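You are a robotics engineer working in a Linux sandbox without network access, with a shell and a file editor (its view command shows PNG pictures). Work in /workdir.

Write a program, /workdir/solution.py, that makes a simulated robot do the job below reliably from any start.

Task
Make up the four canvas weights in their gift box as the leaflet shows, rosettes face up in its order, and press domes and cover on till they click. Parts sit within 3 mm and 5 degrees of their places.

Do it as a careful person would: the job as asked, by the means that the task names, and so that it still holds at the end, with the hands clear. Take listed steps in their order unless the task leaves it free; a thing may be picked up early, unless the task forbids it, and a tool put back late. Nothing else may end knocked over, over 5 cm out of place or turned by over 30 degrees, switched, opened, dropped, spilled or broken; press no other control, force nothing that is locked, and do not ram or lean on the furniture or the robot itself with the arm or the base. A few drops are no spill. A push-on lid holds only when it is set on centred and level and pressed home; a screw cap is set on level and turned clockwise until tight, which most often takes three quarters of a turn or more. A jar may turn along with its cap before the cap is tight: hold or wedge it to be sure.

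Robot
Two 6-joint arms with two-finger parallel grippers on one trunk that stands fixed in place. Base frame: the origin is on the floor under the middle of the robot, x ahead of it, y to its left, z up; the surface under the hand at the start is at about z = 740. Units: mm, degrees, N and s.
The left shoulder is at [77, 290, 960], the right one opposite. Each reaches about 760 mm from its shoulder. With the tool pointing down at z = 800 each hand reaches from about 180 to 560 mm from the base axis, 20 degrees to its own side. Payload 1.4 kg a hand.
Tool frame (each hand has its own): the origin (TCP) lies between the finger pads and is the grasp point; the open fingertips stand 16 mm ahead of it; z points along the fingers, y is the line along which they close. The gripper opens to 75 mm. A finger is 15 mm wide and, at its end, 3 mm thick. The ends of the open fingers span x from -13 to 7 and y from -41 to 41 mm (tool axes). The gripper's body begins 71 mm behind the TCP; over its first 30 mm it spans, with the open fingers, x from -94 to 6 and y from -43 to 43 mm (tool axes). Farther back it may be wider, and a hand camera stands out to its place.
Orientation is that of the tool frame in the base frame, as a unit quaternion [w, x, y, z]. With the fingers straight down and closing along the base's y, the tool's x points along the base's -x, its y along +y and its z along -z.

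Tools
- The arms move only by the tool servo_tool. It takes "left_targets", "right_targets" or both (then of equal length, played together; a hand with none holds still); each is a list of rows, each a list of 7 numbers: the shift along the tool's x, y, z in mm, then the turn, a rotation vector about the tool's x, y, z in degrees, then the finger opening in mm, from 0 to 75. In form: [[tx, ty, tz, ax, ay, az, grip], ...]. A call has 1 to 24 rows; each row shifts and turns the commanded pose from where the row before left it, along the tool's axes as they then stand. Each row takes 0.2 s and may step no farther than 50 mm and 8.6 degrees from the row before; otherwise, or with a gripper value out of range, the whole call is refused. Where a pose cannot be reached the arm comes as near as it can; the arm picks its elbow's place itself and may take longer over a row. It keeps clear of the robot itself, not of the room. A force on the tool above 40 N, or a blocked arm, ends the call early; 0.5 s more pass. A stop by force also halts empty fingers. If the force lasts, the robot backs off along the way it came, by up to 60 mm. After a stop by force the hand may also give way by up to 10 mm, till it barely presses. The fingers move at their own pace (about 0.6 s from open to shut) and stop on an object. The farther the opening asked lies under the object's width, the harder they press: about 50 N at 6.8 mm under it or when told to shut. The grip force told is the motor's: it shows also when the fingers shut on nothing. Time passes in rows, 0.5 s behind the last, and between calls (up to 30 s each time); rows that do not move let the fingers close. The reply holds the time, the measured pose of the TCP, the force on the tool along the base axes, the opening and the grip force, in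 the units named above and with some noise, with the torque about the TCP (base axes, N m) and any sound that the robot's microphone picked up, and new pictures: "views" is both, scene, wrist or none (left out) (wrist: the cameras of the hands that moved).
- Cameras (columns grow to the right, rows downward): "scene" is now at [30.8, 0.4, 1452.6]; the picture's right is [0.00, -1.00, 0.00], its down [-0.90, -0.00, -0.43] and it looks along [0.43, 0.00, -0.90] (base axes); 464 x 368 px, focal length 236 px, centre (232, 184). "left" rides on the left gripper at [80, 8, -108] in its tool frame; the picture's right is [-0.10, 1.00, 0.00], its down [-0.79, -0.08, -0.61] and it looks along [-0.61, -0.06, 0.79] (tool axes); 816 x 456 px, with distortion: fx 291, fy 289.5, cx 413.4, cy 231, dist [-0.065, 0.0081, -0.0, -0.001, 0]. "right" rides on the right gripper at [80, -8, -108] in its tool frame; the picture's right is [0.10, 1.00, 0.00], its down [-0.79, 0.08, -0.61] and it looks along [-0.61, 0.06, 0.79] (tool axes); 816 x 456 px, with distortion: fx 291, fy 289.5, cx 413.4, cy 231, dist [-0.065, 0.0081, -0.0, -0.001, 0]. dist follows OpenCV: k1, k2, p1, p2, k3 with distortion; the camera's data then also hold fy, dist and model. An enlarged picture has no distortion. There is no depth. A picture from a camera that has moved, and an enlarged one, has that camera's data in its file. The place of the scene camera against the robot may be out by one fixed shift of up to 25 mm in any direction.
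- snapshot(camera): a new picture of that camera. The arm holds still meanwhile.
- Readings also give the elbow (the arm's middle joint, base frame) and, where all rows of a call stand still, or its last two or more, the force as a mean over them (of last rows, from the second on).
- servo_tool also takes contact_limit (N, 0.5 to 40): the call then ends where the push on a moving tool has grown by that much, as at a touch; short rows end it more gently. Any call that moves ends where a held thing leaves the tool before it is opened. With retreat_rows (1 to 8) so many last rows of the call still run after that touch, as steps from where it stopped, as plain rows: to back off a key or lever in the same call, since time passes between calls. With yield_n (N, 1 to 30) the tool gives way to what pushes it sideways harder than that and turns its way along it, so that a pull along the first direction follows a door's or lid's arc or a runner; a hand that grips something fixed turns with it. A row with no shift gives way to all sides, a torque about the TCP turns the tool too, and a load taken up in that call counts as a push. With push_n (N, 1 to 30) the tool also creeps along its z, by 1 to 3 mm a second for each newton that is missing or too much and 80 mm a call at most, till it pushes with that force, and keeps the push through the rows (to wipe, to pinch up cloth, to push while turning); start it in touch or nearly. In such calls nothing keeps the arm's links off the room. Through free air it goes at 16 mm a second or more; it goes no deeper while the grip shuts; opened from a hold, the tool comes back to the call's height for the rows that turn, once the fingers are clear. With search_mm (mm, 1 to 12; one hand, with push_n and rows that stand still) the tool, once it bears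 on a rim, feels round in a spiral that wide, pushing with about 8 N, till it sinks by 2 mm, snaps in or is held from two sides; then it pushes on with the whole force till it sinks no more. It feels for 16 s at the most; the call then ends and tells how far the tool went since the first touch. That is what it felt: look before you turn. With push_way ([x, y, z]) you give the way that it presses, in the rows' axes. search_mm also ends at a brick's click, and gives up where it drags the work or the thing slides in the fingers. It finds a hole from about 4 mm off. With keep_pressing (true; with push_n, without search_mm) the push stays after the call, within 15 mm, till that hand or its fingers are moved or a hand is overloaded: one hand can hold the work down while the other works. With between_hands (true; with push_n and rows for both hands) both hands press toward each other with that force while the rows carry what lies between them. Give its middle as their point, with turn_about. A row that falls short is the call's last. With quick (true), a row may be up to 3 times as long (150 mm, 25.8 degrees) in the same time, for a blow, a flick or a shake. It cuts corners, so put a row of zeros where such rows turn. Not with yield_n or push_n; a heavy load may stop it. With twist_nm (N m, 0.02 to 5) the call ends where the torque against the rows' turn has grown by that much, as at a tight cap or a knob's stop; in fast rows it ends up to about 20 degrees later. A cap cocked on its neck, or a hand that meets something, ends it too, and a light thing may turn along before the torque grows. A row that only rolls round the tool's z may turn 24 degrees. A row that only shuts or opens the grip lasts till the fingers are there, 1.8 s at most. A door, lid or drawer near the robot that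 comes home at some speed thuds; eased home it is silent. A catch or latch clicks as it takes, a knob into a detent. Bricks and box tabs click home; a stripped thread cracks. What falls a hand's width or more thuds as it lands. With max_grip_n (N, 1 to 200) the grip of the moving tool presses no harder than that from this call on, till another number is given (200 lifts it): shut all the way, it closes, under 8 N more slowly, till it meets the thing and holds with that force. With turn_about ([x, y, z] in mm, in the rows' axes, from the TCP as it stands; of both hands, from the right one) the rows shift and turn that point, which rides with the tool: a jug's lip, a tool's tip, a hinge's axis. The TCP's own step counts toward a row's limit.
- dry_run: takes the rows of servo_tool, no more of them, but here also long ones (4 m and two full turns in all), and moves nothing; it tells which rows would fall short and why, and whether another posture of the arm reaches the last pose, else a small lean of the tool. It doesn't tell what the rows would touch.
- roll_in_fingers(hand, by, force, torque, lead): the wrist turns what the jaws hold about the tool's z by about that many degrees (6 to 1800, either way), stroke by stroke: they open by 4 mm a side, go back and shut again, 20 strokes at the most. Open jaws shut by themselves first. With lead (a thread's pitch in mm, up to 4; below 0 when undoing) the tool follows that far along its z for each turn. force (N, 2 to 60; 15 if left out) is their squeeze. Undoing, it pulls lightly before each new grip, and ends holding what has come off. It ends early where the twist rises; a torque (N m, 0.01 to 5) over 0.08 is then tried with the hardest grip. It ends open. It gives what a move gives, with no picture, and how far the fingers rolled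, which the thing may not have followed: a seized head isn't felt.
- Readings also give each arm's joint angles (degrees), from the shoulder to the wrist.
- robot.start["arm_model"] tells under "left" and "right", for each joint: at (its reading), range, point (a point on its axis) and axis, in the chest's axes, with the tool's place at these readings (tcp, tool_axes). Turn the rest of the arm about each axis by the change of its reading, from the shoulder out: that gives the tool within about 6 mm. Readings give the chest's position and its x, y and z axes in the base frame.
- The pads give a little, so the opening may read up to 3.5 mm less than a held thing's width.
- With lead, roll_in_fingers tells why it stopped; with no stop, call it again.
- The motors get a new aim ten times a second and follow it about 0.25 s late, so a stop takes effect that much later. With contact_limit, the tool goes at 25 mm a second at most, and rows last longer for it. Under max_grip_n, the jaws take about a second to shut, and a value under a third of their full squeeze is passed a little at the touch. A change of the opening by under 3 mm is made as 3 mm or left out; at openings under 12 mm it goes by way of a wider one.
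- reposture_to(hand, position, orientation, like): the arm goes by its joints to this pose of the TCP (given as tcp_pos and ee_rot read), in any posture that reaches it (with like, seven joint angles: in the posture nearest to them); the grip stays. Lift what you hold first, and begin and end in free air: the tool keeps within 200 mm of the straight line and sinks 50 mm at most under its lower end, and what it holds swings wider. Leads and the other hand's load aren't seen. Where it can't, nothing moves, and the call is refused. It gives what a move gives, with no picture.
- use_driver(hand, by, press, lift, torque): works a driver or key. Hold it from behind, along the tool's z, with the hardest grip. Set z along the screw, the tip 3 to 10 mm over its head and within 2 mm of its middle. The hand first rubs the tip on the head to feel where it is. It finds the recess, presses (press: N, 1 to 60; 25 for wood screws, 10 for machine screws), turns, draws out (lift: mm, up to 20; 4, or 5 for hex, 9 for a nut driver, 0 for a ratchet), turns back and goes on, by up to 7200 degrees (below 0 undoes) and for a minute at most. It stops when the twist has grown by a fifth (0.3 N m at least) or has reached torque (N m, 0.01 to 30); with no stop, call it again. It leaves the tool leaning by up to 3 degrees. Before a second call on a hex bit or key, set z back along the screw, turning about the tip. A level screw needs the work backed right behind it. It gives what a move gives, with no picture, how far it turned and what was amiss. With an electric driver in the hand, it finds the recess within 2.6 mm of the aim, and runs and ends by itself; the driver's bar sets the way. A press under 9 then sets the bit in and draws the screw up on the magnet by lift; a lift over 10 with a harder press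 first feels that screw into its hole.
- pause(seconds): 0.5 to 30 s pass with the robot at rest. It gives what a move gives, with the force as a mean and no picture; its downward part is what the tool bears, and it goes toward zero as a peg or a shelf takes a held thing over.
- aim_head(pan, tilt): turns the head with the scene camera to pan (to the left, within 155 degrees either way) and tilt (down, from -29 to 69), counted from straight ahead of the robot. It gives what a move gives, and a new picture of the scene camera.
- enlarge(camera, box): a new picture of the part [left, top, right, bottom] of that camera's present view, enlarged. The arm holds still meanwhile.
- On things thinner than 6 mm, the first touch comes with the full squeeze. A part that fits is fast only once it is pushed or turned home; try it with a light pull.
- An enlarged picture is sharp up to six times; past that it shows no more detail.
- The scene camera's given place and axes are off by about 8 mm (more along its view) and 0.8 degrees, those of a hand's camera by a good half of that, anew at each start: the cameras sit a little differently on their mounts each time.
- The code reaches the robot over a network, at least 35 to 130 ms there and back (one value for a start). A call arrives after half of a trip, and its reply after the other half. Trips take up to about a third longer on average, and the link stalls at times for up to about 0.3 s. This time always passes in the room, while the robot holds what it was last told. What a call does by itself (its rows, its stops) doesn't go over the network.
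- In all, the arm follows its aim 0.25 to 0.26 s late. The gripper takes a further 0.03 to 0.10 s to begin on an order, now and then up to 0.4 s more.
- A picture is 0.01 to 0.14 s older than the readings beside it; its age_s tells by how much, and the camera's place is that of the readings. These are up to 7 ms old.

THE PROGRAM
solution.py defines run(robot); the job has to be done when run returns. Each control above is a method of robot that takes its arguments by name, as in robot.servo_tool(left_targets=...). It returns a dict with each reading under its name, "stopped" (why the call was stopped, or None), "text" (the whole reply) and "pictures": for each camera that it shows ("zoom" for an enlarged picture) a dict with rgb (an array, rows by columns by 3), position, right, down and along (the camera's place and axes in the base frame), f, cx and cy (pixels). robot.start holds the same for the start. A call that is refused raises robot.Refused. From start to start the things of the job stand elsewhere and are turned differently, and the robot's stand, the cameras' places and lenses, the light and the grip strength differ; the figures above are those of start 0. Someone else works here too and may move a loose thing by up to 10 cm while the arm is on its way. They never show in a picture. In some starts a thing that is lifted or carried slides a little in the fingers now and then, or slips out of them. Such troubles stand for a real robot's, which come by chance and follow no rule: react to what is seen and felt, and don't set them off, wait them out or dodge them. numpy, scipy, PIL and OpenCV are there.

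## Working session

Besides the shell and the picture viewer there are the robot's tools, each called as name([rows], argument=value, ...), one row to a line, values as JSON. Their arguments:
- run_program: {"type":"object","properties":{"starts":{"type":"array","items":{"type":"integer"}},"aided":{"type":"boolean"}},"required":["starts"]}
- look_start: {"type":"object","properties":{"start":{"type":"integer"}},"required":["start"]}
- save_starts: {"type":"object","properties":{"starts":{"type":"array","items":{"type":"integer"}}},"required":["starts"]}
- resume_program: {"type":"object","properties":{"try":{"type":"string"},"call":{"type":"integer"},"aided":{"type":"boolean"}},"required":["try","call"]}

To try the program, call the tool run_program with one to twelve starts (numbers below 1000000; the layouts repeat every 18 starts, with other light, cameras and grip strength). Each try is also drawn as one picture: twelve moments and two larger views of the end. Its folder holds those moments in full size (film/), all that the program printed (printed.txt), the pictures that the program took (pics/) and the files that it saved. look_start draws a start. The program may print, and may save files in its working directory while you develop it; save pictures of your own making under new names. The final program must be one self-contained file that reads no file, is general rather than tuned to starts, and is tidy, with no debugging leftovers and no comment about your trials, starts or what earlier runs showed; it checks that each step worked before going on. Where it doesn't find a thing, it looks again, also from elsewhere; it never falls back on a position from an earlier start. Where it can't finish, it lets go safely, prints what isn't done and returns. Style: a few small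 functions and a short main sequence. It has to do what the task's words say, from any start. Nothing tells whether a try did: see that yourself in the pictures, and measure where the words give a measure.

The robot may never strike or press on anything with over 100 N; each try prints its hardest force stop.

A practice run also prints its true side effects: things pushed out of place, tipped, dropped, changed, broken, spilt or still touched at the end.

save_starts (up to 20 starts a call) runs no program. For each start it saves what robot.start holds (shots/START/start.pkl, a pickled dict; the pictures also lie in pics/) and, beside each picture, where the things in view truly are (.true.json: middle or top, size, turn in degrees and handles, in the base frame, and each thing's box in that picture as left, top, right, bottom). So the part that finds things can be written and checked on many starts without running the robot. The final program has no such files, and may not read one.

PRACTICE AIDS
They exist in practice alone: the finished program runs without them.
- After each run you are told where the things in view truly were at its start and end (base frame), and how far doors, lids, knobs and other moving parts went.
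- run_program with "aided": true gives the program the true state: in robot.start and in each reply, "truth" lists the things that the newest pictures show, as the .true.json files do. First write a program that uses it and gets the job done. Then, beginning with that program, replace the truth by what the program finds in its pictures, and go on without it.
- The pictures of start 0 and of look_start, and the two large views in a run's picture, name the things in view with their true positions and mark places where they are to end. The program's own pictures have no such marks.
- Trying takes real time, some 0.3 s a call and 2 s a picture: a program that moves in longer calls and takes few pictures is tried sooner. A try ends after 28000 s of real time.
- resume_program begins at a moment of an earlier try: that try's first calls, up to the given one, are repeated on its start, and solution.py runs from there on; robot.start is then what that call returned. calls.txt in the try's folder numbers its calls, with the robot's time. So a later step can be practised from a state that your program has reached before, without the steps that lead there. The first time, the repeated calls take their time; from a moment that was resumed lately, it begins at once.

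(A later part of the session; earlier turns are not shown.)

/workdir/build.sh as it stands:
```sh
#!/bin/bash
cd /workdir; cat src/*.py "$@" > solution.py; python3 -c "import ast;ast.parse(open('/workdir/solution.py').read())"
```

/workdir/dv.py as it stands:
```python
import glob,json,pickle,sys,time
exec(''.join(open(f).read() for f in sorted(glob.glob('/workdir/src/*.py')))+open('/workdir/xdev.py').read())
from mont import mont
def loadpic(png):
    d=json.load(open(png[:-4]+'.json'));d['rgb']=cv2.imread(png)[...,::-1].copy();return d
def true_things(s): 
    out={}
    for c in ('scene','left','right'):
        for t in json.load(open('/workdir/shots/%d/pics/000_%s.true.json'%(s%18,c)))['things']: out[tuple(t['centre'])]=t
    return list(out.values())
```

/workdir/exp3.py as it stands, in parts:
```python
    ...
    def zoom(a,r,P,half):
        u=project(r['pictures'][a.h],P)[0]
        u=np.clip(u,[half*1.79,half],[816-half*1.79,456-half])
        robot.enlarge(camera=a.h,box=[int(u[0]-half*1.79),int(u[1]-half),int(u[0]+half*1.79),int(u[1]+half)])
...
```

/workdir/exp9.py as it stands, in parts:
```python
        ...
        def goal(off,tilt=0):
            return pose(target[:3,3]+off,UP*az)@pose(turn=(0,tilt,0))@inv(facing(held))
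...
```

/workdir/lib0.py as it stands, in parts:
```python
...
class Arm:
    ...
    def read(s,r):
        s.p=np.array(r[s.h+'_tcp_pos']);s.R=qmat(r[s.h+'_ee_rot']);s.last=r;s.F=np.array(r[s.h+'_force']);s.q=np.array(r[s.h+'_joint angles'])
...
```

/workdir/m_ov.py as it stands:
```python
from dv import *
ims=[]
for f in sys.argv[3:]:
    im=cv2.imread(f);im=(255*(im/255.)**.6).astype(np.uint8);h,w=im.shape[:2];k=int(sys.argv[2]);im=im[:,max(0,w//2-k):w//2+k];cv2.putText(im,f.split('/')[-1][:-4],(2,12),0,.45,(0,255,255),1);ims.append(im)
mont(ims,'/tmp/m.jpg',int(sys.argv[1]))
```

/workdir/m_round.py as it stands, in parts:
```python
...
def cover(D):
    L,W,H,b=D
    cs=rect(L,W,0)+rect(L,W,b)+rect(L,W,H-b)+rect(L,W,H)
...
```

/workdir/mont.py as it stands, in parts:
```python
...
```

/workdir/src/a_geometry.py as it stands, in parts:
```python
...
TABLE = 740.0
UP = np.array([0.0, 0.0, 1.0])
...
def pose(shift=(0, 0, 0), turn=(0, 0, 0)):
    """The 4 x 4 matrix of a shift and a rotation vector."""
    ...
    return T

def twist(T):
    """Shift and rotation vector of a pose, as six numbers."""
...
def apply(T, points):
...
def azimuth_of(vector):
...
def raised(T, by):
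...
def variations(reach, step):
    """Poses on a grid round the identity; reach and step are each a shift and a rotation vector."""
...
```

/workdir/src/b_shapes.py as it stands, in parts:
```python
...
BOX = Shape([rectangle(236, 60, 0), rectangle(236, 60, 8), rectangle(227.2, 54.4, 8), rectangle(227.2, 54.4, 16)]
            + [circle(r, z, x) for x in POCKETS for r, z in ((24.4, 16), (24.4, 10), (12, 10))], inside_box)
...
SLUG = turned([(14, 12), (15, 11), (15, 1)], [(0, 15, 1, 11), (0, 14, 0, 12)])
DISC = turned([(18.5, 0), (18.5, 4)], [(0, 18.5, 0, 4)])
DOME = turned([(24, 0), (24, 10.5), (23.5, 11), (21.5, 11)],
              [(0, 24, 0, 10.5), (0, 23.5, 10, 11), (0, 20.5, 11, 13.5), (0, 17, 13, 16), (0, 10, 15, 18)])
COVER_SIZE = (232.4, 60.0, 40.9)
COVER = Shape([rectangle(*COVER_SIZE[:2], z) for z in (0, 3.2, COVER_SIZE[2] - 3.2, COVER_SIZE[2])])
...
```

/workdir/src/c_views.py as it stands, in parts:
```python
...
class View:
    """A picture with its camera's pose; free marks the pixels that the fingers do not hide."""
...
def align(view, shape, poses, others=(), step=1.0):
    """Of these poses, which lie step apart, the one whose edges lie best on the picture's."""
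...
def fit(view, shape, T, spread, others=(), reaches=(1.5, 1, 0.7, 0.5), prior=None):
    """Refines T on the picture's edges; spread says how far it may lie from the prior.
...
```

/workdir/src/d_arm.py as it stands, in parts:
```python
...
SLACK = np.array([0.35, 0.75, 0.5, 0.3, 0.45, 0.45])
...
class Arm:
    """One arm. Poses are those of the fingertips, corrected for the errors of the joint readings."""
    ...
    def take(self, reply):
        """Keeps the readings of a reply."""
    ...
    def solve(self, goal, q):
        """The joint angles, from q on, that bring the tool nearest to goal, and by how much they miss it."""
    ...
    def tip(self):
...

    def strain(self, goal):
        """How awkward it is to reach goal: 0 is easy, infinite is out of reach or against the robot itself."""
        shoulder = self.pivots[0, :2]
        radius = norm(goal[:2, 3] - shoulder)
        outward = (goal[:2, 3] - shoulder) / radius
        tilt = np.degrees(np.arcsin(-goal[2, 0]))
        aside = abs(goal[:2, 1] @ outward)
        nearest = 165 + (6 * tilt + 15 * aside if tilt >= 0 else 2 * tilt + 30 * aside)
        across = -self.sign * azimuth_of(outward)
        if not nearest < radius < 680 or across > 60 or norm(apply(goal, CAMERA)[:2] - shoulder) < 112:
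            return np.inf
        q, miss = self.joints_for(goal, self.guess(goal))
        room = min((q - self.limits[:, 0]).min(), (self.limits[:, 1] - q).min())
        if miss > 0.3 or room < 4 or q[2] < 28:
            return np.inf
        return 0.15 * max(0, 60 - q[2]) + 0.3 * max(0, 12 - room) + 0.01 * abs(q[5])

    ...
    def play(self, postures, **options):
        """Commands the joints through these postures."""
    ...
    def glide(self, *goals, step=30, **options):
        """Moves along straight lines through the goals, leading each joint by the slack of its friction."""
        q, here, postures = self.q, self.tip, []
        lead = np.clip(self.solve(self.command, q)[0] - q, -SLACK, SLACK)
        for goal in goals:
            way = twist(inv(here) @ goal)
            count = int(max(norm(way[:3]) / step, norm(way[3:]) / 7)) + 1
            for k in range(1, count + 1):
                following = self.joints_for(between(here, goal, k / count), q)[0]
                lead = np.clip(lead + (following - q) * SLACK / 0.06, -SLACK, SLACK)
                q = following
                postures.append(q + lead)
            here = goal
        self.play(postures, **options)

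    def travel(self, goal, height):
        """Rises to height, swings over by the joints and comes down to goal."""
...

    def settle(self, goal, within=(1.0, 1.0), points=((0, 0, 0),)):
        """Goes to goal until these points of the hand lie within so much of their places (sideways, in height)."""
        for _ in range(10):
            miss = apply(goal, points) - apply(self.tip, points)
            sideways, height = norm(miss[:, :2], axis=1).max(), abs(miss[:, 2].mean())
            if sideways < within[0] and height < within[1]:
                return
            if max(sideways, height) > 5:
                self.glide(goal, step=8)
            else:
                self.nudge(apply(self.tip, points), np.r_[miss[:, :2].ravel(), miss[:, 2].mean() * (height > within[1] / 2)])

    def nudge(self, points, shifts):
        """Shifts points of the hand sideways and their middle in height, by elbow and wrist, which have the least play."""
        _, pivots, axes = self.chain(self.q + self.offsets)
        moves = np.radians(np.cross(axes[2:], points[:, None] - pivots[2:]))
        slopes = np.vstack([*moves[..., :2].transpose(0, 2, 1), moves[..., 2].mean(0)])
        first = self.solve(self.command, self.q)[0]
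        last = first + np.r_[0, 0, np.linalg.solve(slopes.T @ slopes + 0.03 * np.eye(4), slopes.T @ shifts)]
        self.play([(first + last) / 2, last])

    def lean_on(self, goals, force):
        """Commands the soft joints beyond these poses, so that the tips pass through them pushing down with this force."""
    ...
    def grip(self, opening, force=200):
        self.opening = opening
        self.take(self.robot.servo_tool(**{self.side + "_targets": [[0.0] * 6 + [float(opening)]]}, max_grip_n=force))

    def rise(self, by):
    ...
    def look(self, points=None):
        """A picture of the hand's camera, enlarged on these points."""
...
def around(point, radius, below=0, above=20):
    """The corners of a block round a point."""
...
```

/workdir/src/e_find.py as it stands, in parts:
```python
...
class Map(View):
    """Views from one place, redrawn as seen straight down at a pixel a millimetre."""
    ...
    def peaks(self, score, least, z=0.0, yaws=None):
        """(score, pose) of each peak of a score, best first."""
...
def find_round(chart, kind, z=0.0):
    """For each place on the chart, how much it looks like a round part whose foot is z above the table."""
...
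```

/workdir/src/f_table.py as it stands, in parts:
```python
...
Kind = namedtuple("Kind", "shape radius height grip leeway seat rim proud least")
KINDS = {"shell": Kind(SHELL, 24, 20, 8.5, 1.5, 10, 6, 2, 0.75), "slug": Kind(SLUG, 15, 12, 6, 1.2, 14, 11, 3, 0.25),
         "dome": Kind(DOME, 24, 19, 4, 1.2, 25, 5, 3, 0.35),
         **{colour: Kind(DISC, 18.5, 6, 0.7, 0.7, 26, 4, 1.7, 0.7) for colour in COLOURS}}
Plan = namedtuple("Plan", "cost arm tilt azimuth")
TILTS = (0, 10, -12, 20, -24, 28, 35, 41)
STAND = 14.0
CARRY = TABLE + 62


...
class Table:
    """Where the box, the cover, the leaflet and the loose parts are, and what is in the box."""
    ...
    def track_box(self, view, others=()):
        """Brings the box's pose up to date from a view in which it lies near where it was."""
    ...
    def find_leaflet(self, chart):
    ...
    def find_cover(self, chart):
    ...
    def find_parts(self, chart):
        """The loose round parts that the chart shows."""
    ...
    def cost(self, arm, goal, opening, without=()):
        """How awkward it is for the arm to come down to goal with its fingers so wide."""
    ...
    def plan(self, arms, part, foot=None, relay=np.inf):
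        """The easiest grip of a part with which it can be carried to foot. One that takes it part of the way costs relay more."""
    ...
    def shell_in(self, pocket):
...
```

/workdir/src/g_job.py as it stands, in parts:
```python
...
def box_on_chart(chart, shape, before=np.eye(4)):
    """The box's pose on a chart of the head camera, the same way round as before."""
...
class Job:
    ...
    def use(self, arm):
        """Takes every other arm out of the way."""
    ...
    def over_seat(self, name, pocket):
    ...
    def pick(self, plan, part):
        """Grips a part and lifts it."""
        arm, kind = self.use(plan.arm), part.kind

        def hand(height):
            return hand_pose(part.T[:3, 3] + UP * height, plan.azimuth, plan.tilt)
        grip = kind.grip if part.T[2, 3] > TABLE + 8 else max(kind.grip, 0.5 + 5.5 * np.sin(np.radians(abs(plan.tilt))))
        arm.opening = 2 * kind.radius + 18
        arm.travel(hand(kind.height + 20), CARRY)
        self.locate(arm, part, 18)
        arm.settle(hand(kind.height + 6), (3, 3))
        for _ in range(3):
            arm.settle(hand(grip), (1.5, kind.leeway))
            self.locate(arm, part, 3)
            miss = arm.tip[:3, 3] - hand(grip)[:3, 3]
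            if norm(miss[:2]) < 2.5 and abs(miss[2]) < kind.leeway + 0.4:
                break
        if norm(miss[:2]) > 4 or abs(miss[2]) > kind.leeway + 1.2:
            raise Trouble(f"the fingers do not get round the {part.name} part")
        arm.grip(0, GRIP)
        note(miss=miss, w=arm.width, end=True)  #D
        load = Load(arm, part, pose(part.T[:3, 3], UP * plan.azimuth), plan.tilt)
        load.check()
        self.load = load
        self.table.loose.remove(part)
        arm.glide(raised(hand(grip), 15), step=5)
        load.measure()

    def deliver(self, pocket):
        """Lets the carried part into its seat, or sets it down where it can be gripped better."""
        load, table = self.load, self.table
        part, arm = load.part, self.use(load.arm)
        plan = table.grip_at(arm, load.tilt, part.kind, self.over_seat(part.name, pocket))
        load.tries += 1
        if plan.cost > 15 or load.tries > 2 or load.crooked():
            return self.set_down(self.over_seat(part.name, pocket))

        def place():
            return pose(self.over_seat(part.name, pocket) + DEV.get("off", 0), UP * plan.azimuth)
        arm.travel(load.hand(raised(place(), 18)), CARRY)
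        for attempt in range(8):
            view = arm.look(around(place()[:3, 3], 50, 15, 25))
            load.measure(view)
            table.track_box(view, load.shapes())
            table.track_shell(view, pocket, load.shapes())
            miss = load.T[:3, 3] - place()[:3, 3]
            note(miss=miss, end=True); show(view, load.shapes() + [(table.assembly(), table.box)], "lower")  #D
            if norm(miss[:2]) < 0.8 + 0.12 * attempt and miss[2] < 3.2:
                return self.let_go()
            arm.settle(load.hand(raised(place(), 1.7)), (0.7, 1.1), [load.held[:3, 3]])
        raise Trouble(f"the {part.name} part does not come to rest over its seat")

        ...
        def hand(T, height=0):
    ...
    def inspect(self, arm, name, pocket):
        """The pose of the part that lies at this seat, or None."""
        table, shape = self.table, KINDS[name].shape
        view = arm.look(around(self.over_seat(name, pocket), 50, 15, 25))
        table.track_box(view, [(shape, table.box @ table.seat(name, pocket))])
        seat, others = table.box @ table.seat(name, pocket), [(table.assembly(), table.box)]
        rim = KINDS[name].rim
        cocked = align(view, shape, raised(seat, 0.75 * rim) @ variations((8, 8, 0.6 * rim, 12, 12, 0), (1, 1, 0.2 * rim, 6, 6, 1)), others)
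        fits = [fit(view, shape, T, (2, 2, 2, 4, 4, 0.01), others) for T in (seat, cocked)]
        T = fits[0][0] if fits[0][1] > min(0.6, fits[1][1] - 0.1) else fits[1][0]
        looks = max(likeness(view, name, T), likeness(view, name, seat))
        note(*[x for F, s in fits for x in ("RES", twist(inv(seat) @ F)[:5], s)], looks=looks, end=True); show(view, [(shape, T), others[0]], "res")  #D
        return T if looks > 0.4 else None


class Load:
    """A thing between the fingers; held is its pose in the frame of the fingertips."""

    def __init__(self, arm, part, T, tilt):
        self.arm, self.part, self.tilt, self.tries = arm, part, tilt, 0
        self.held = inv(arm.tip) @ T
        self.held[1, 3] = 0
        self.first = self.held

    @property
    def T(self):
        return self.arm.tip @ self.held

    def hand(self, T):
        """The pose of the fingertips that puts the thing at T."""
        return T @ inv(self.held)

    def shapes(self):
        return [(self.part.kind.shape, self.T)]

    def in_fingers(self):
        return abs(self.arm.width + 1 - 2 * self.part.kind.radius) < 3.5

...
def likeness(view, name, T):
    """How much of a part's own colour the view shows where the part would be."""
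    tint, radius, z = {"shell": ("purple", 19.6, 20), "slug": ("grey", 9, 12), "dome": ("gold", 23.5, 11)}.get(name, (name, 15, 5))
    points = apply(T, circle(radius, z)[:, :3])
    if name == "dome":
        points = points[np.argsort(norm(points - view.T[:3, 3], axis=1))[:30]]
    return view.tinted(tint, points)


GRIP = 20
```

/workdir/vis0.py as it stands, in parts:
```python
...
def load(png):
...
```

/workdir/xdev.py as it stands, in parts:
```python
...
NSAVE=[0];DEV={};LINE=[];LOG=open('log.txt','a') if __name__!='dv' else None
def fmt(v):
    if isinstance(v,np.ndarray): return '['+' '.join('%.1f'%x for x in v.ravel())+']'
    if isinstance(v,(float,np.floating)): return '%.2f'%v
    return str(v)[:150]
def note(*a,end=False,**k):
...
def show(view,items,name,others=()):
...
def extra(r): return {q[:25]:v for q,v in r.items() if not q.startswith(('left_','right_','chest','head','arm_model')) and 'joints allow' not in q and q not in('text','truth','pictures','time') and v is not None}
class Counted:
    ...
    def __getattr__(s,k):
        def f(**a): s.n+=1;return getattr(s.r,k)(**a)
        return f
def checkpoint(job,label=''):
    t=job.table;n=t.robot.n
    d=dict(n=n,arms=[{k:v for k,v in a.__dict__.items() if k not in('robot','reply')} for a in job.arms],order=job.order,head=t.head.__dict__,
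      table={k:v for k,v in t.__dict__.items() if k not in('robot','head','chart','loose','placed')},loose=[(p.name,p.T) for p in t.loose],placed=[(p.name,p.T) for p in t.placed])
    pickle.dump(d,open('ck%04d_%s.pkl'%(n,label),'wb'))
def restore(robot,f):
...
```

```bash
cd /workdir; python3 - <<'E'
from dv import *
for t in true_things(15): print({k:v for k,v in t.items() if k in('name','centre','size','turn')})
E
```

```text
{'name': 'gift box base', 'centre': [415.0, 11.0, 748.0], 'size': [236.0, 60.0, 16.0]}
{'name': 'weight shell', 'centre': [260.0, 212.0, 750.0], 'size': [48.0, 48.0, 20.0]}
{'name': 'steel slug', 'centre': [593.0, 257.0, 746.0], 'size': [30.0, 30.0, 12.0]}
{'name': 'rosette disc', 'centre': [565.0, -161.0, 757.0], 'size': [37.0, 37.0, 6.0]}
{'name': 'weight shell', 'centre': [322.0, 121.0, 750.0], 'size': [48.0, 48.0, 20.0]}
{'name': 'steel slug', 'centre': [277.0, 41.0, 746.0], 'size': [30.0, 30.0, 12.0]}
{'name': 'rosette disc', 'centre': [492.0, -95.0, 757.0], 'size': [37.0, 37.0, 6.0]}
{'name': 'weight shell', 'centre': [283.0, -28.0, 750.0], 'size': [48.0, 48.0, 20.0]}
{'name': 'steel slug', 'centre': [403.0, 191.0, 746.0], 'size': [30.0, 30.0, 12.0]}
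{'name': 'rosette disc', 'centre': [562.0, -92.0, 757.0], 'size': [37.0, 37.0, 6.0]}
{'name': 'weight shell', 'centre': [422.0, 270.0, 750.0], 'size': [48.0, 48.0, 20.0]}
{'name': 'steel slug', 'centre': [286.0, 310.0, 746.0], 'size': [30.0, 30.0, 12.0]}
{'name': 'rosette disc', 'centre': [495.0, -165.0, 757.0], 'size': [37.0, 37.0, 6.0]}
{'name': 'gold-rimmed dome', 'centre': [456.0, -326.0, 749.0], 'size': [48.0, 48.0, 19.0]}
{'name': 'gold-rimmed dome', 'centre': [243.0, -271.0, 749.0], 'size': [48.0, 48.0, 19.0]}
{'name': 'gold-rimmed dome', 'centre': [370.0, -180.0, 749.0], 'size': [48.0, 48.0, 19.0]}
```

```bash
cd /workdir; python3 - <<'E'
p='src/d_arm.py';s=open(p).read()
a=s.index("    def settle(");b=s.index("    def nudge(")
s=s[:a]+'''    def settle(self, goal, within=(1.0, 1.0), points=((0, 0, 0),)):
        """Goes to goal until these points of the hand lie within so much of their places (sideways, in height).
        False if something is in the way."""
        for _ in range(10):
            miss = apply(goal, points) - apply(self.tip, points)
            sideways, height = norm(miss[:, :2], axis=1).max(), miss[:, 2].mean()
            if sideways < within[0] and abs(height) < within[1]:
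                break
            if max(sideways, abs(height)) > 6:
                self.glide(raised(goal, 2 * (height < -6)), step=8)
            elif (abs(self.lead) > SLACK + 1.3)[2:].any():
                return False
            else:
                self.nudge(apply(self.tip, points), np.r_[miss[:, :2].ravel(), height * (abs(height) > within[1] / 2)])
        return True

'''+s[b:]
s=s.replace('''        first = self.solve(self.command, self.q)[0]
''','''        first = self.q + self.lead
''')
s=s.replace('''        lead = np.clip(self.solve(self.command, q)[0] - q, -SLACK, SLACK)
''','''        lead = np.clip(self.lead, -SLACK, SLACK)
''')
s=s.replace('''    def strain(self, goal):''','''    @property
    def lead(self):
        """How far the command is ahead of each joint."""
        return self.solve(self.command, self.q)[0] - self.q

    def strain(self, goal):''')
s=s.replace('''        self.opening = opening
        self.take(self.robot.servo_tool(''','''        """Opens or shuts the fingers, with the joints at rest in the middle of their slack."""
        self.play([self.q])
        self.opening = opening
        self.take(self.robot.servo_tool(''')
open(p,'w').write(s)

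p='src/f_table.py';s=open(p).read()
s=s.replace('"slug": Kind(SLUG, 15, 12, 6, 1.2, 14, 11, 3, 0.25)','"slug": Kind(SLUG, 15, 12, 7, 1.2, 14, 11, 3, 0.25)')
s=s.replace('Kind(DOME, 24, 19, 4, 1.2, 25, 5, 3, 0.35)','Kind(DOME, 24, 18.5, 4.5, 1.2, 26, 4, 3, 0.35)')
s=s.replace("Kind(DISC, 18.5, 6, 0.7, 0.7, 26, 4, 1.7, 0.7)","Kind(DISC, 18.5, 6, 0.7, 0.7, 26, 4, 2.2, 0.7)")
open(p,'w').write(s)

p='src/g_job.py';s=open(p).read()
s=s.replace('''        def place():
            return pose(self.over_seat(part.name, pocket) + DEV.get("off", 0), UP * plan.azimuth)
        arm.travel(load.hand(raised(place(), 18)), CARRY)
''','''        def place(height):
            """The pose of the part in which neither it nor the fingertips come nearer than height to what is below them."""
            T = pose(self.over_seat(part.name, pocket), UP * plan.azimuth)
            tips = apply(inv(table.box) @ load.hand(T), [(-6, 0, 0), (6, 0, 0)])[:, 2].min()
            return raised(T, height + max(0, (30 if table.shell_in(pocket) else 16) - tips))
        arm.travel(load.hand(place(18)), CARRY)
        hover = 1.8
''')
s=s.replace("around(place()[:3, 3], 50, 15, 25))\n            load.measure","around(place(0)[:3, 3], 50, 15, 25))\n            load.measure")
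s=s.replace("miss = load.T[:3, 3] - place()[:3, 3]","miss = (load.T - place(hover))[:3, 3]")
s=s.replace("and miss[2] < 3.2:","and miss[2] < 1.5:")
s=s.replace('''            arm.settle(load.hand(raised(place(), 1.7)), (0.7, 1.1), [load.held[:3, 3]])
''','''            if not arm.settle(load.hand(place(hover)), (0.7, 1.0), [load.held[:3, 3]]):
                note("BLOCKED")  #D
                arm.rise(6)
                hover += 1
''')
s=s.replace('''        T = fits[0][0] if fits[0][1] > min(0.6, fits[1][1] - 0.1) else fits[1][0]
        looks = max(likeness(view, name, T), likeness(view, name, seat))
        note(*[x for F, s in fits for x in ("RES", twist(inv(seat) @ F)[:5], s)], looks=looks, end=True)''','''        scores = [support + likeness(view, name, T) for T, support in fits]
        T = fits[int(scores[1] > scores[0] + 0.07)][0]
        looks = max(likeness(view, name, T), likeness(view, name, seat))
        note(*[x for (F, s), c in zip(fits, scores) for x in ("RES", twist(inv(seat) @ F)[:5], s, c - s)], end=True)''')
s=s.replace('''"slug": ("grey", 9, 12), "dome": ("gold", 23.5, 11)}.get(name, (name, 15, 5))''','''"slug": ("grey", 13, 12), "dome": ("gold", 23.5, 10.5)}.get(name, (name, 17.3, 4))''')
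s=s.replace('''        note(miss=miss, w=arm.width, end=True)  #D''','''        note(miss=miss, after=arm.tip[:3, 3] - hand(grip)[:3, 3], w=arm.width, end=True)  #D''')
s=s.replace("\n\nGRIP = 20\n","").replace("\n\nGRIP = 20","")
open(p,'w').write(s)
p='src/f_table.py';s=open(p).read()
s=s.replace("STAND = 14.0\n","STAND = 14.0\nGRIP = 20\n")
open(p,'w').write(s)

p='xdev.py';s=open(p).read()
s=s.replace('''        def f(**a): s.n+=1;return getattr(s.r,k)(**a)
''','''        def f(**a):
            s.n+=1;r=getattr(s.r,k)(**a)
            for h in ('left','right'):
                if h+'_targets' in a: TRACE.write('%d v%d %s rows%d g%.0f %s F%s w%.1f gf%.0f q%s %s\\n'%(s.n,NSAVE[0],h[0],len(a[h+'_targets']),a[h+'_targets'][-1][6],r[h+'_tcp_pos'],r[h+'_force'],r[h+'_grip_width'],r[h+'_gripper_force'],r[h+'_joint angles'],extra(r) or ''));TRACE.flush()
            return r
''').replace("def fmt(v):","TRACE=open('trace.txt','a') if LOG else None\ndef fmt(v):")
open(p,'w').write(s)
E
tail -c 300 src/g_job.py; cat m_det.py | head -40; cat m_plan.py | head -40
```

```text
shell": ("purple", 19.6, 20), "slug": ("grey", 13, 12), "dome": ("gold", 23.5, 10.5)}.get(name, (name, 17.3, 4))
    points = apply(T, circle(radius, z)[:, :3])
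    if name == "dome":
        points = points[np.argsort(norm(points - view.T[:3, 3], axis=1))[:30]]
    return view.tinted(tint, points)
from dv import *
ims=[]
for s in map(int,sys.argv[1:]):
    t0=time.time();V=[View(loadpic(f)) for f in sorted(glob.glob('runs/017_start%d/pics/*zoom.png'%s))]
    c=Map(V,(150,-550),(800,550));t1=time.time();box=find_box(c);TT=true_things(s);tb=[t for t in TT if 'box' in t['name']][0];d=np.array(tb['centre'][:2])-box[:2,3]
    out='%d box d%s yaw %.1f |'%(s,d,(azimuth_of(box[:3,0])-tb['yaw']+90)%180-90);im=c.image.astype(np.uint8)[...,::-1].copy()
    for kind,z,key in (('shell',0,'shell'),('slug',0,'slug'),('dome',0,'dome'),*[(k,14,'disc') for k in COLOURS]):
        pk=c.peaks(find_round(c,kind,z),.1,z);n=1 if z else 4;P=np.array([t['centre'][:2] for t in TT if key in t['name']])
        e=[norm(P-T[:2,3]-d,axis=1).min() for _,T in pk[:n]];e=[x for x in e if x<40 or kind!='dome']
        out+=' %s %.2f/%.2f e%.0f'%(kind,pk[n-1][0] if len(pk)>=n else 0,pk[n][0] if len(pk)>n else 0,max(e+[0]))
    t2=time.time();x,y,_=c.local(box)
    sc,yw=c.votes(LEAFLET,0,np.arange(-30,31,2),2);lf=c.peaks(sc*(c.ground[...,0]>box[0,3]),.05,0,yw)
    lx,ly,_=c.local(lf[0][1]);c.field*=(~((abs(x)<125)&(abs(y)<38))&~((lx>-4)&(abs(ly)<260)))[...,None]
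    t3=time.time();sc,yw=c.votes(COVER,0,np.arange(0,180,3),2);cv=c.peaks(sc,.05,0,yw)
    print(out,'leaf',[round(float(a),2) for a,_ in lf[:2]],'cover',[round(float(a),2) for a,_ in cv[:2]],cv[0][1][:2,3]+d,'t %.1f %.1f %.1f %.1f'%(t1-t0,t2-t1,t3-t2,time.time()-t3))
    for sh,T in ((LEAFLET,lf[0][1]),(COVER,cv[0][1]),(BOX,box)):
        for q in c.project(apply(T,sh.points)): cv2.circle(im,(int(q[0]),int(q[1])),1,(0,255,0),-1)
    ims.append(np.rot90(im)[:450,50:900].copy())
mont(ims[:6],'tmp/a.png',2,.8)
from dv import *
class R: start=pickle.load(open('shots/15/start.pkl','rb'))
arms=[Arm(R,'left'),Arm(R,'right')]
for s in map(int,sys.argv[1:]):
    t0=time.time();V=[View(loadpic(f)) for f in sorted(glob.glob('runs/017_start%d/pics/*zoom.png'%s))]
    tb=Table.__new__(Table);tb.placed=[];c=Map(V,(150,-550),(790,550));b=find_box(c);B,sup=fit(c,BOX,b,(10,10,20,.5,.5,2),reaches=(5,4,3,2,2))
    t=[t for t in true_things(s) if 'box' in t['name']][0];tb.box=pose([*t['centre'][:2],TABLE],UP*t['yaw'])
    corr=pose(tb.box[:3,3]-B[:3,3]);V=[View(loadpic(f),corr) for f in sorted(glob.glob('runs/017_start%d/pics/*zoom.png'%s))];c=Map(V,(150,-550),(790,550))
    tb.find_leaflet(c);tb.loose=tb.find_parts(c);tb.cover=tb.find_cover(c);P=np.array([t['centre'][:2] for t in true_things(s)])
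    out='%d corr %s %.2f n%d err %s cover %s |'%(s,corr[:3,3],sup,len(tb.loose),np.sort([norm(P-p.T[:2,3],axis=1).min() for p in tb.loose])[-2:],tb.cover[:2,3])
    for stage in ('shell','slug','disc','dome'):
        for k in range(4):
            name=COLOURS[k] if stage=='disc' else stage;seat=pose((POCKETS[k],0,KINDS[name].seat));g=(tb.box@seat)[:3,3]
            p=min([p for p in tb.loose if p.name==name],key=lambda p:norm(p.T[:3,3]-g));pl=tb.plan(arms,p,g)
            out+=' %s'%('X' if pl[0]==np.inf else '%s%d:%.0f'%(pl[1].side[0],pl[2],pl[0]));tb.loose.remove(p);tb.placed.append(Part(name,seat))
        out+=' |'
    print(out,'%.0fs'%(time.time()-t0))
```

```bash
cd /workdir; python3 - <<'E'
p='src/d_arm.py';s=open(p).read()
s=s.replace('''        aside = abs(goal[:2, 1] @ outward)
        nearest = 165 + (6 * tilt + 15 * aside if tilt >= 0 else 2 * tilt + 30 * aside)
''','''        aside = goal[:2, 1] @ outward
        nearest = 165 + (6 * tilt + 15 * abs(aside) if tilt >= 0 else 2 * tilt + 30 * abs(aside)) + 300 * max(0, goal[2, 1] * aside)
''')
open(p,'w').write(s)
E
cat > m_cplan.py <<'E'
from dv import *
class R: start=pickle.load(open('shots/15/start.pkl','rb'))
arms=[Arm(R,'left'),Arm(R,'right')]
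def cover_grip(way, along, tilt, side):
    lean = np.radians(side)
    reach = 30 * abs(np.sin(lean)) + 18 - 0.45 * abs(side)
    middle = -np.tan(lean) * (reach + 30 * abs(np.sin(lean))) / 2
    return pose(UP * COVER_SIZE[2], UP * way) @ pose((along, 0, 0), (side, 0, 0)) @ pose((0, middle, -reach), (0, 180 - tilt, 0))
def awk(g): return abs(g[1])/15+abs(g[2])/10+(abs(g[3])/7)**2
G=sorted(product((0,180),(0,-20,20,-40,40),(0,10,-10,20,-20,30),(0,7,-7,14,-14,20,-20)),key=awk)
try: L=pickle.load(open('tmp/lay.pkl','rb'))
except Exception:
  L={}
  for s in (18,19,20,21,22,27,29,30,32,35):
    V=[View(loadpic(f)) for f in sorted(glob.glob('runs/017_start%d/pics/*zoom.png'%s))]
    tb=Table.__new__(Table);tb.placed=[];c=Map(V,(150,-550),(790,550));B=box_on_chart(c,BOX)
    t=[t for t in true_things(s) if 'box' in t['name']][0];tb.box=pose([*t['centre'][:2],TABLE],UP*t['yaw'])
    corr=pose(tb.box[:3,3]-B[:3,3]);V=[View(loadpic(f),corr) for f in sorted(glob.glob('runs/017_start%d/pics/*zoom.png'%s))];c=Map(V,(150,-550),(790,550))
    tb.find_leaflet(c);n=len(tb.find_parts(c));tb.cover=tb.find_cover(c);L[s]=(tb.box,tb.cover,tb.leaflet);print(s,n,[ '%.2f'%p[0] for p in c.peaks(find_round(c,'dome'),.1)[:5]])
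  pickle.dump(L,open('tmp/lay.pkl','wb'))
for s,(b,c,l) in L.items():
    tb=Table.__new__(Table);tb.placed=[];tb.loose=[];tb.box,tb.cover,tb.leaflet=b,c,l;t0=time.time()
    best=(np.inf,)
    for g in G:
        if awk(g)>best[0]: break
        for arm in arms:
            H=cover_grip(*g);c1=tb.cost(arm,c@H,75,['cover'])
            if c1+awk(g)<best[0]:
                c2=min(arm.strain(b@pose(UP*8,UP*w)@H)+arm.strain(b@pose(UP*60,UP*w)@H) for w in(0,180))
                best=min(best,(c1+c2+awk(g),c1,c2,arm.side,g))
    print(s,'box',b[:2,3],'%.0f'%azimuth_of(b[:3,0]),'cover',c[:2,3],'%.0f'%azimuth_of(c[:3,0]),[fmt(x) for x in best],'%.0fs'%(time.time()-t0))
E
python3 m_cplan.py
```

```text
18 16 ['0.84', '0.81', '0.78', '0.76', '0.52']
19 16 ['0.81', '0.77', '0.76', '0.76', '0.56']
20 16 ['0.81', '0.79', '0.77', '0.74', '0.57']
21 16 ['0.81', '0.79', '0.77', '0.77', '0.56']
22 16 ['0.82', '0.79', '0.78', '0.76', '0.57']
27 16 ['0.82', '0.81', '0.79', '0.78', '0.58']
29 16 ['0.80', '0.80', '0.75', '0.72', '0.58']
30 16 ['0.79', '0.78', '0.78', '0.74', '0.58']
32 16 ['0.80', '0.77', '0.76', '0.72', '0.57']
35 16 ['0.78', '0.76', '0.76', '0.72', '0.59']
18 box [373.  23.] -92 cover [518.  28.] 99 ['4.50', '0.50', '1.00', 'left', '(180, 0, 20, 7)'] 2s
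19 box [536. -84.] -88 cover [632. -98.] 93 ['13.42', '2.16', '2.10', 'right', '(180, 0, -10, 20)'] 4s
20 box [465. -37.] -87 cover [566. -50.] 84 ['5.92', '0.67', '1.24', 'right', '(0, 0, 30, -7)'] 3s
21 box [455.  81.] -90 cover [558.  64.] 102 ['5.47', '1.24', '1.22', 'left', '(180, 0, 20, 7)'] 2s
22 box [495. 144.] -92 cover [576. 132.] 90 ['6.00', '2.94', '2.06', 'left', '(0, 0, 0, -7)'] 2s
27 box [452. 115.] -87 cover [548. 150.] 90 ['2.88', '1.74', '1.13', 'left', '(0, 0, 0, 0)'] 1s
29 box [437. -51.] -93 cover [530. -62.] 84 ['4.48', '1.47', '1.02', 'right', '(0, 0, 10, -7)'] 2s
30 box [395.  43.] -48 cover [568.  24.] 87 ['7.22', '3.00', '0.22', 'left', '(180, 0, 30, 7)'] 3s
32 box [463.  42.] -86 cover [574.  84.] 87 ['6.80', '1.70', '1.10', 'left', '(180, 0, 30, 7)'] 3s
35 box [413. 135.] 56 cover [578. 122.] 84 ['5.20', '2.72', '1.48', 'left', '(0, 0, 0, -7)'] 2s
```

```bash
cd /workdir
grep -n "def \|^class " src/f_table.py src/g_job.py | cut -c1-140
```

```text
src/f_table.py:18:class Part:
src/f_table.py:19:    def __init__(self, name, T):
src/f_table.py:23:class Table:
src/f_table.py:26:    def __init__(self, robot):
src/f_table.py:33:    def head_pictures(self):
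src/f_table.py:38:    def head_chart(self, pictures):
src/f_table.py:41:    def assembly(self):
src/f_table.py:45:    def track_box(self, view, others=()):
src/f_table.py:57:    def track_shell(self, view, pocket, others):
src/f_table.py:68:    def find_leaflet(self, chart):
src/f_table.py:73:    def off_leaflet(self, chart):
src/f_table.py:79:    def find_cover(self, chart):
src/f_table.py:86:    def find_parts(self, chart):
src/f_table.py:101:    def clearance(self, points, without=()):
src/f_table.py:117:    def cost(self, arm, goal, opening, without=()):
src/f_table.py:126:    def grip_at(self, arm, tilt, kind, foot, without=()):
src/f_table.py:135:    def on_box(self, point):
src/f_table.py:138:    def plan(self, arms, part, foot=None, relay=np.inf):
src/f_table.py:152:    def free_spots(self):
src/f_table.py:159:    def seat(self, name, pocket):
src/f_table.py:164:    def shell_in(self, pocket):
src/f_table.py:167:    def wanted(self, name):
src/g_job.py:4:def box_on_chart(chart, shape, before=np.eye(4)):
src/g_job.py:14:def box_by_dots(view, box, order):
src/g_job.py:25:    def misses(x):
src/g_job.py:31:def lookout(arm, table, point, roll, tilt):
src/g_job.py:43:def calibrate(arm, table, order, trust):
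src/g_job.py:67:class Job:
src/g_job.py:68:    def __init__(self, robot):
src/g_job.py:73:    def use(self, arm):
src/g_job.py:80:    def get_ready(self):
src/g_job.py:102:    def map_table(self, chart):
src/g_job.py:110:    def survey(self):
src/g_job.py:121:    def recover(self, trouble):
src/g_job.py:133:    def install(self, name, pocket):
src/g_job.py:149:    def over_seat(self, name, pocket):
src/g_job.py:152:    def fetch(self, name, pocket):
src/g_job.py:166:    def locate(self, arm, part, reach):
src/g_job.py:178:    def pick(self, plan, part):
src/g_job.py:182:        def hand(height):
src/g_job.py:206:    def deliver(self, pocket):
src/g_job.py:215:        def place(height):
src/g_job.py:237:    def set_down(self, goal=None):
src/g_job.py:260:    def let_go(self):
src/g_job.py:265:    def confirm(self, name, pocket):
src/g_job.py:275:        def hand(T, height=0):
src/g_job.py:293:    def inspect(self, arm, name, pocket):
src/g_job.py:309:class Load:
src/g_job.py:312:    def __init__(self, arm, part, T, tilt):
src/g_job.py:319:    def T(self):
src/g_job.py:322:    def hand(self, T):
src/g_job.py:326:    def shapes(self):
src/g_job.py:329:    def in_fingers(self):
src/g_job.py:332:    def check(self):
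src/g_job.py:336:    def crooked(self):
src/g_job.py:339:    def measure(self, view=None):
src/g_job.py:356:def touch(arm, goal):
src/g_job.py:363:def rub(arm, goal, way):
src/g_job.py:371:def press_home(arm, goal):
src/g_job.py:385:def likeness(view, name, T):
```

```bash
cd /workdir; cat > exp20.py <<'E'
import glob
KINDS['cover']=Kind(COVER,30,COVER_SIZE[2],0,0,8,8,2,.33)
def cover_grip(way, along, tilt, side):
    lean = np.radians(side)
    reach = 30 * abs(np.sin(lean)) + 18 - 0.45 * abs(side)
    middle = -np.tan(lean) * (reach + 30 * abs(np.sin(lean))) / 2
    return pose(UP * COVER_SIZE[2], UP * way) @ pose((along, 0, 0), (side, 0, 0)) @ pose((0, middle, -reach), (0, 180 - tilt, 0))
def awk(g): return abs(g[1])/15+abs(g[2])/10+(abs(g[3])/7)**2
G=sorted(product((0,180),(0,-20,20,-40,40),(0,10,-10,20,-20,30),(0,7,-7,14,-14,20,-20)),key=awk)
def plan_cover(tb,arms,G):
    best=(np.inf,)
    for g in G:
        if awk(g)>best[0]: break
        for arm in arms:
            H=cover_grip(*g);c1=tb.cost(arm,tb.cover@H,75,['cover'])
            if c1+awk(g)<best[0]:
                c2,w=min((arm.strain(tb.box@pose(UP*8,UP*w)@H)+arm.strain(tb.box@pose(UP*60,UP*w)@H),w) for w in(0,180))
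                if c1+c2+awk(g)<best[0]: best=(c1+c2+awk(g),arm,g,w)
    return best
CORN=np.array(list(product((-125,125),(-38,38),(-8,41))))
def loc(tb,arm,reach):
    v=arm.look(apply(tb.cover,CORN))
    T=align(v,COVER,tb.cover@variations((reach,reach,3,0,0,reach/3),(1,1,1,1,1,.5)))
    T,s=fit(v,COVER,T,(3,3,2,.5,.3,1))
    note(loc=twist(inv(tb.cover)@T),s=s,end=True);show(v,[(COVER,T)],'cover');tb.cover=T
def run(robot):
    job=restore(robot,glob.glob('/workdir/runs/022_start15/ck*ready.pkl')[0]);tb=job.table
    c,arm,g,w=plan_cover(tb,job.arms,G);note(c,arm.side,g,w,end=True);H=cover_grip(*g)
    job.use(arm);arm.opening=75
    arm.travel(tb.cover@H@pose((0,0,-50)),TABLE+75);loc(tb,arm,12)
    arm.settle(tb.cover@H@pose((0,0,-30)),(1.5,3));loc(tb,arm,3)
    arm.settle(tb.cover@H,(1.5,2));loc(tb,arm,3)
    note(miss=twist(inv(tb.cover@H)@arm.tip))
    arm.grip(0,20);note(w=arm.width,end=True)
    held=inv(arm.tip)@tb.cover
    def meas(box=False):
        nonlocal held
        v=arm.look(apply(arm.tip@held,CORN));T0=arm.tip@held
        T,s=fit(v,COVER,T0,(2,2,2,3,2,1),reaches=(2,1.5,1,.7,.5))
        if s<.7:
            A=align(v,COVER,T0@variations((3,3,3,6,3,1),(1,1,1,2,.5,.5)));A,s2=fit(v,COVER,A,(2,2,2,3,2,1))
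            if s2>s: T,s=A,s2
        note(held=twist(inv(T0)@T),s=s);held=inv(arm.tip)@T
        if box:
            tb.track_box(v);note(rel=twist(inv(tb.box@pose(UP*8,UP*w))@T))
        note(end=True);show(v,[(COVER,T)]+[(BOX,tb.box)]*box,'held')
    meas();arm.rise(15);meas();arm.rise(45);meas()
    def hand(z,off=(0,0,0)): return tb.box@pose(UP*8,UP*w)@pose((off[0],off[1],z),UP*off[2])@inv(held)
    def pts(): return apply(held,[(-110,0,0),(110,0,0)])
    arm.glide(hand(52));meas(True)
    arm.settle(hand(30),(1.5,2),pts());meas(True)
    for k in range(3): note(arm.settle(hand(12),(.6,1),pts()));meas(True)
    for off in ((0,0,0),(0,1.5,0),(1.5,0,0),(0,0,.7),(-3,0,0),(0,-3,0)):
        note('==',off)
        for k in range(2): note(arm.settle(hand(12,off),(.6,1),pts()));meas(True)
        arm.lean_on([hand(z,off) for z in(9,6,3,0,0)],2);note(F=arm.force);meas(True)
        arm.lean_on([hand(0,off)]*3,5);note(F=arm.force);meas(True)
        arm.glide(hand(16),step=5);meas(True)
E
./build.sh xdev.py exp20.py
```

```text
(no output)
```

resume_program(try="022_start15", call=51)

```text
start 15: the program ran to its end; ended at 310 s after 157 calls; force stops 0; side effects: weights cover is still touched; picture: runs/031_start15/film.png
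truly, at the start (base frame, mm): gift box base middle [415.0, 11.0, 748.0], turned -92.0 degrees; weight shell middle [260.0, 212.0, 750.0], turned 125.0 degrees; steel slug middle [593.0, 257.0, 746.0], turned -149.0 degrees; rosette disc middle [565.0, -161.0, 757.0], turned -87.0 degrees; weight shell middle [322.0, 121.0, 750.0], turned -41.0 degrees; steel slug middle [277.0, 41.0, 746.0], turned -21.0 degrees; rosette disc middle [492.0, -95.0, 757.0], turned -87.0 degrees; weight shell middle [283.0, -28.0, 750.0], turned 59.0 degrees; steel slug middle [403.0, 191.0, 746.0], turned -62.0 degrees; rosette disc middle [562.0, -92.0, 757.0], turned -87.0 degrees; weight shell middle [422.0, 270.0, 750.0], turned -89.0 degrees; steel slug middle [286.0, 310.0, 746.0], turned -24.0 degrees; rosette disc middle [495.0, -165.0, 757.0], turned -87.0 degrees; gold-rimmed dome middle [456.0, -326.0, 749.0], turned -40.0 degrees; gold-rimmed dome middle [243.0, -271.0, 749.0], turned -101.0 degrees; gold-rimmed dome middle [370.0, -180.0, 749.0], turned -18.0 degrees
truly, at the end (base frame, mm): gift box base middle [407.0, 18.0, 748.0], turned -94.0 degrees; weight shell middle [260.0, 212.0, 750.0], turned 125.0 degrees; rosette disc middle [565.0, -161.0, 757.0], turned -87.0 degrees; weight shell middle [322.0, 121.0, 750.0], turned -41.0 degrees; steel slug middle [277.0, 41.0, 746.0], turned -21.0 degrees; rosette disc middle [492.0, -95.0, 757.0], turned -87.0 degrees; weight shell middle [283.0, -28.0, 750.0], turned 59.0 degrees; steel slug middle [403.0, 191.0, 746.0], turned -62.0 degrees; rosette disc middle [562.0, -92.0, 757.0], turned -87.0 degrees; steel slug middle [286.0, 310.0, 746.0], turned -24.0 degrees; rosette disc middle [495.0, -165.0,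 757.0], turned -87.0 degrees; gold-rimmed dome middle [456.0, -326.0, 749.0], turned -40.0 degrees; gold-rimmed dome middle [243.0, -271.0, 749.0], turned -101.0 degrees; gold-rimmed dome middle [370.0, -180.0, 749.0], turned -18.0 degrees; gold-rimmed dome middle [370.0, -311.0, 749.0], turned -119.0 degrees; box cover middle [405.0, 29.0, 780.0], turned -94.0 degrees
```

```bash
cd /workdir; r=runs/031_start15; cut -c1-220 $r/log.txt | head -24; python3 m_ov.py 2 345 $r/v001_cover.jpg $r/v003_cover.jpg $r/v006_held.jpg $r/v007_held.jpg $r/v008_held.jpg $r/v011_held.jpg
```

```text
0| 5.44 left (180, 0, 20, 7) 0
0| loc=[-6.0 1.7 -3.6 0.6 0.1 1.0] s=0.54
1| loc=[0.8 -0.0 0.7 0.2 -0.1 0.1] s=0.56
2| loc=[0.2 0.2 1.1 0.3 -0.1 -0.0] s=0.57
3| miss=[-0.1 0.6 0.9 -0.4 -0.1 0.0] w=61.40
3| held=[1.2 0.1 0.3 0.0 0.1 0.0] s=0.59
4| held=[0.6 -0.6 -0.3 -0.5 0.7 0.3] s=0.55
5| held=[-1.6 0.7 0.5 0.5 -0.7 -0.4] s=0.51
6| held=[4.2 -1.3 1.8 -1.0 -0.3 -0.1] s=0.73 box=0.80 moved=[1.0 -1.1 0.7] rel=[7.7 3.2 45.6 0.0 -0.9 -0.1]
7| held=[1.2 0.2 0.5 -0.0 0.1 -0.0] s=0.65 box=0.78 moved=[-0.9 -0.4 -0.2] rel=[0.5 -1.7 29.8 0.1 0.2 0.0]
8| True held=[0.4 -0.2 -0.0 0.1 0.6 -0.1] s=0.57 box=0.60 moved=[0.0 0.3 0.1] rel=[-2.2 -3.0 13.3 -0.2 0.5 0.2]
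9| True held=[0.0 -0.0 0.0 -0.2 0.0 -0.0] s=0.58 box=0.66 moved=[0.0 -0.1 -0.2] rel=[0.0 -0.2 12.5 0.3 0.0 -0.1]
10| True held=[0.2 -0.3 -0.4 -0.2 0.3 0.1] s=0.64 box=0.66 moved=[0.3 0.3 0.0] rel=[-0.1 -0.2 12.1 0.1 0.3 -0.0]
11| == (0, 0, 0) True held=[0.1 -0.0 -0.0 -0.0 0.0 -0.0] s=0.64 box=0.66 moved=[-0.0 0.0 -0.1] rel=[-0.0 -0.3 12.2 0.2 0.3 -0.1]
12| True held=[-0.0 -0.1 0.0 -0.0 0.0 0.0] s=0.64 box=0.65 moved=[0.1 0.0 0.1] rel=[-0.1 -0.4 12.1 0.2 0.3 -0.1]
13| F=[0.1 0.0 6.1] held=[-0.4 -0.8 -1.0 -4.0 2.4 0.5] s=0.53 box=0.69 moved=[-2.7 1.8 -0.1] rel=[1.6 -0.3 0.1 -2.7 2.1 1.1]
14| F=[-2.3 2.5 7.2] held=[-1.6 -0.2 -0.2 -0.5 1.7 -0.3] s=0.52 box=0.74 moved=[-0.1 0.1 -1.0] rel=[0.2 0.4 -0.9 -0.4 1.7 0.7]
15| held=[1.3 0.2 -0.1 0.3 0.1 -0.0] s=0.64 box=0.77 moved=[-1.4 1.5 2.0] rel=[1.4 0.2 11.2 0.5 -0.2 0.7]
16| == (0, 1.5, 0) True held=[-0.0 -0.6 0.1 -0.3 0.3 -0.0] s=0.63 box=0.76 moved=[-0.0 0.4 -0.6] rel=[-0.3 1.0 12.6 0.5 0.2 0.1]
17| True held=[1.2 0.5 0.0 0.3 -0.4 -0.1] s=0.69 box=0.74 moved=[-0.3 -0.1 0.1] rel=[0.8 1.8 12.4 0.9 -0.2 -0.0]
18| F=[-0.6 0.8 6.9] held=[1.9 1.1 2.1 4.4 0.5 -1.1] s=0.56 box=0.73 moved=[-0.8 0.1 -1.2] rel=[3.4 4.0 8.2 5.1 0.5 -1.0]
19| F=[-0.9 0.5 13.8] held=[-0.9 -0.2 0.3 -0.6 0.2 0.0] s=0.59 box=0.63 moved=[-0.4 0.2 -0.4] rel=[2.7 4.0 7.9 0.6 -0.6 -1.0]
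20| held=[-0.9 -0.3 -0.3 -0.0 -0.1 0.1] s=0.57 box=0.67 moved=[3.1 1.7 2.6] rel=[0.8 3.6 11.9 0.5 -0.5 0.0]
21| == (1.5, 0, 0) True held=[-0.0 0.3 -0.0 -0.2 0.0 -0.1] s=0.53 box=0.65 moved=[-0.6 -0.0 -0.3] rel=[1.7 -0.7 12.9 -0.7 -0.8 0.0]
```

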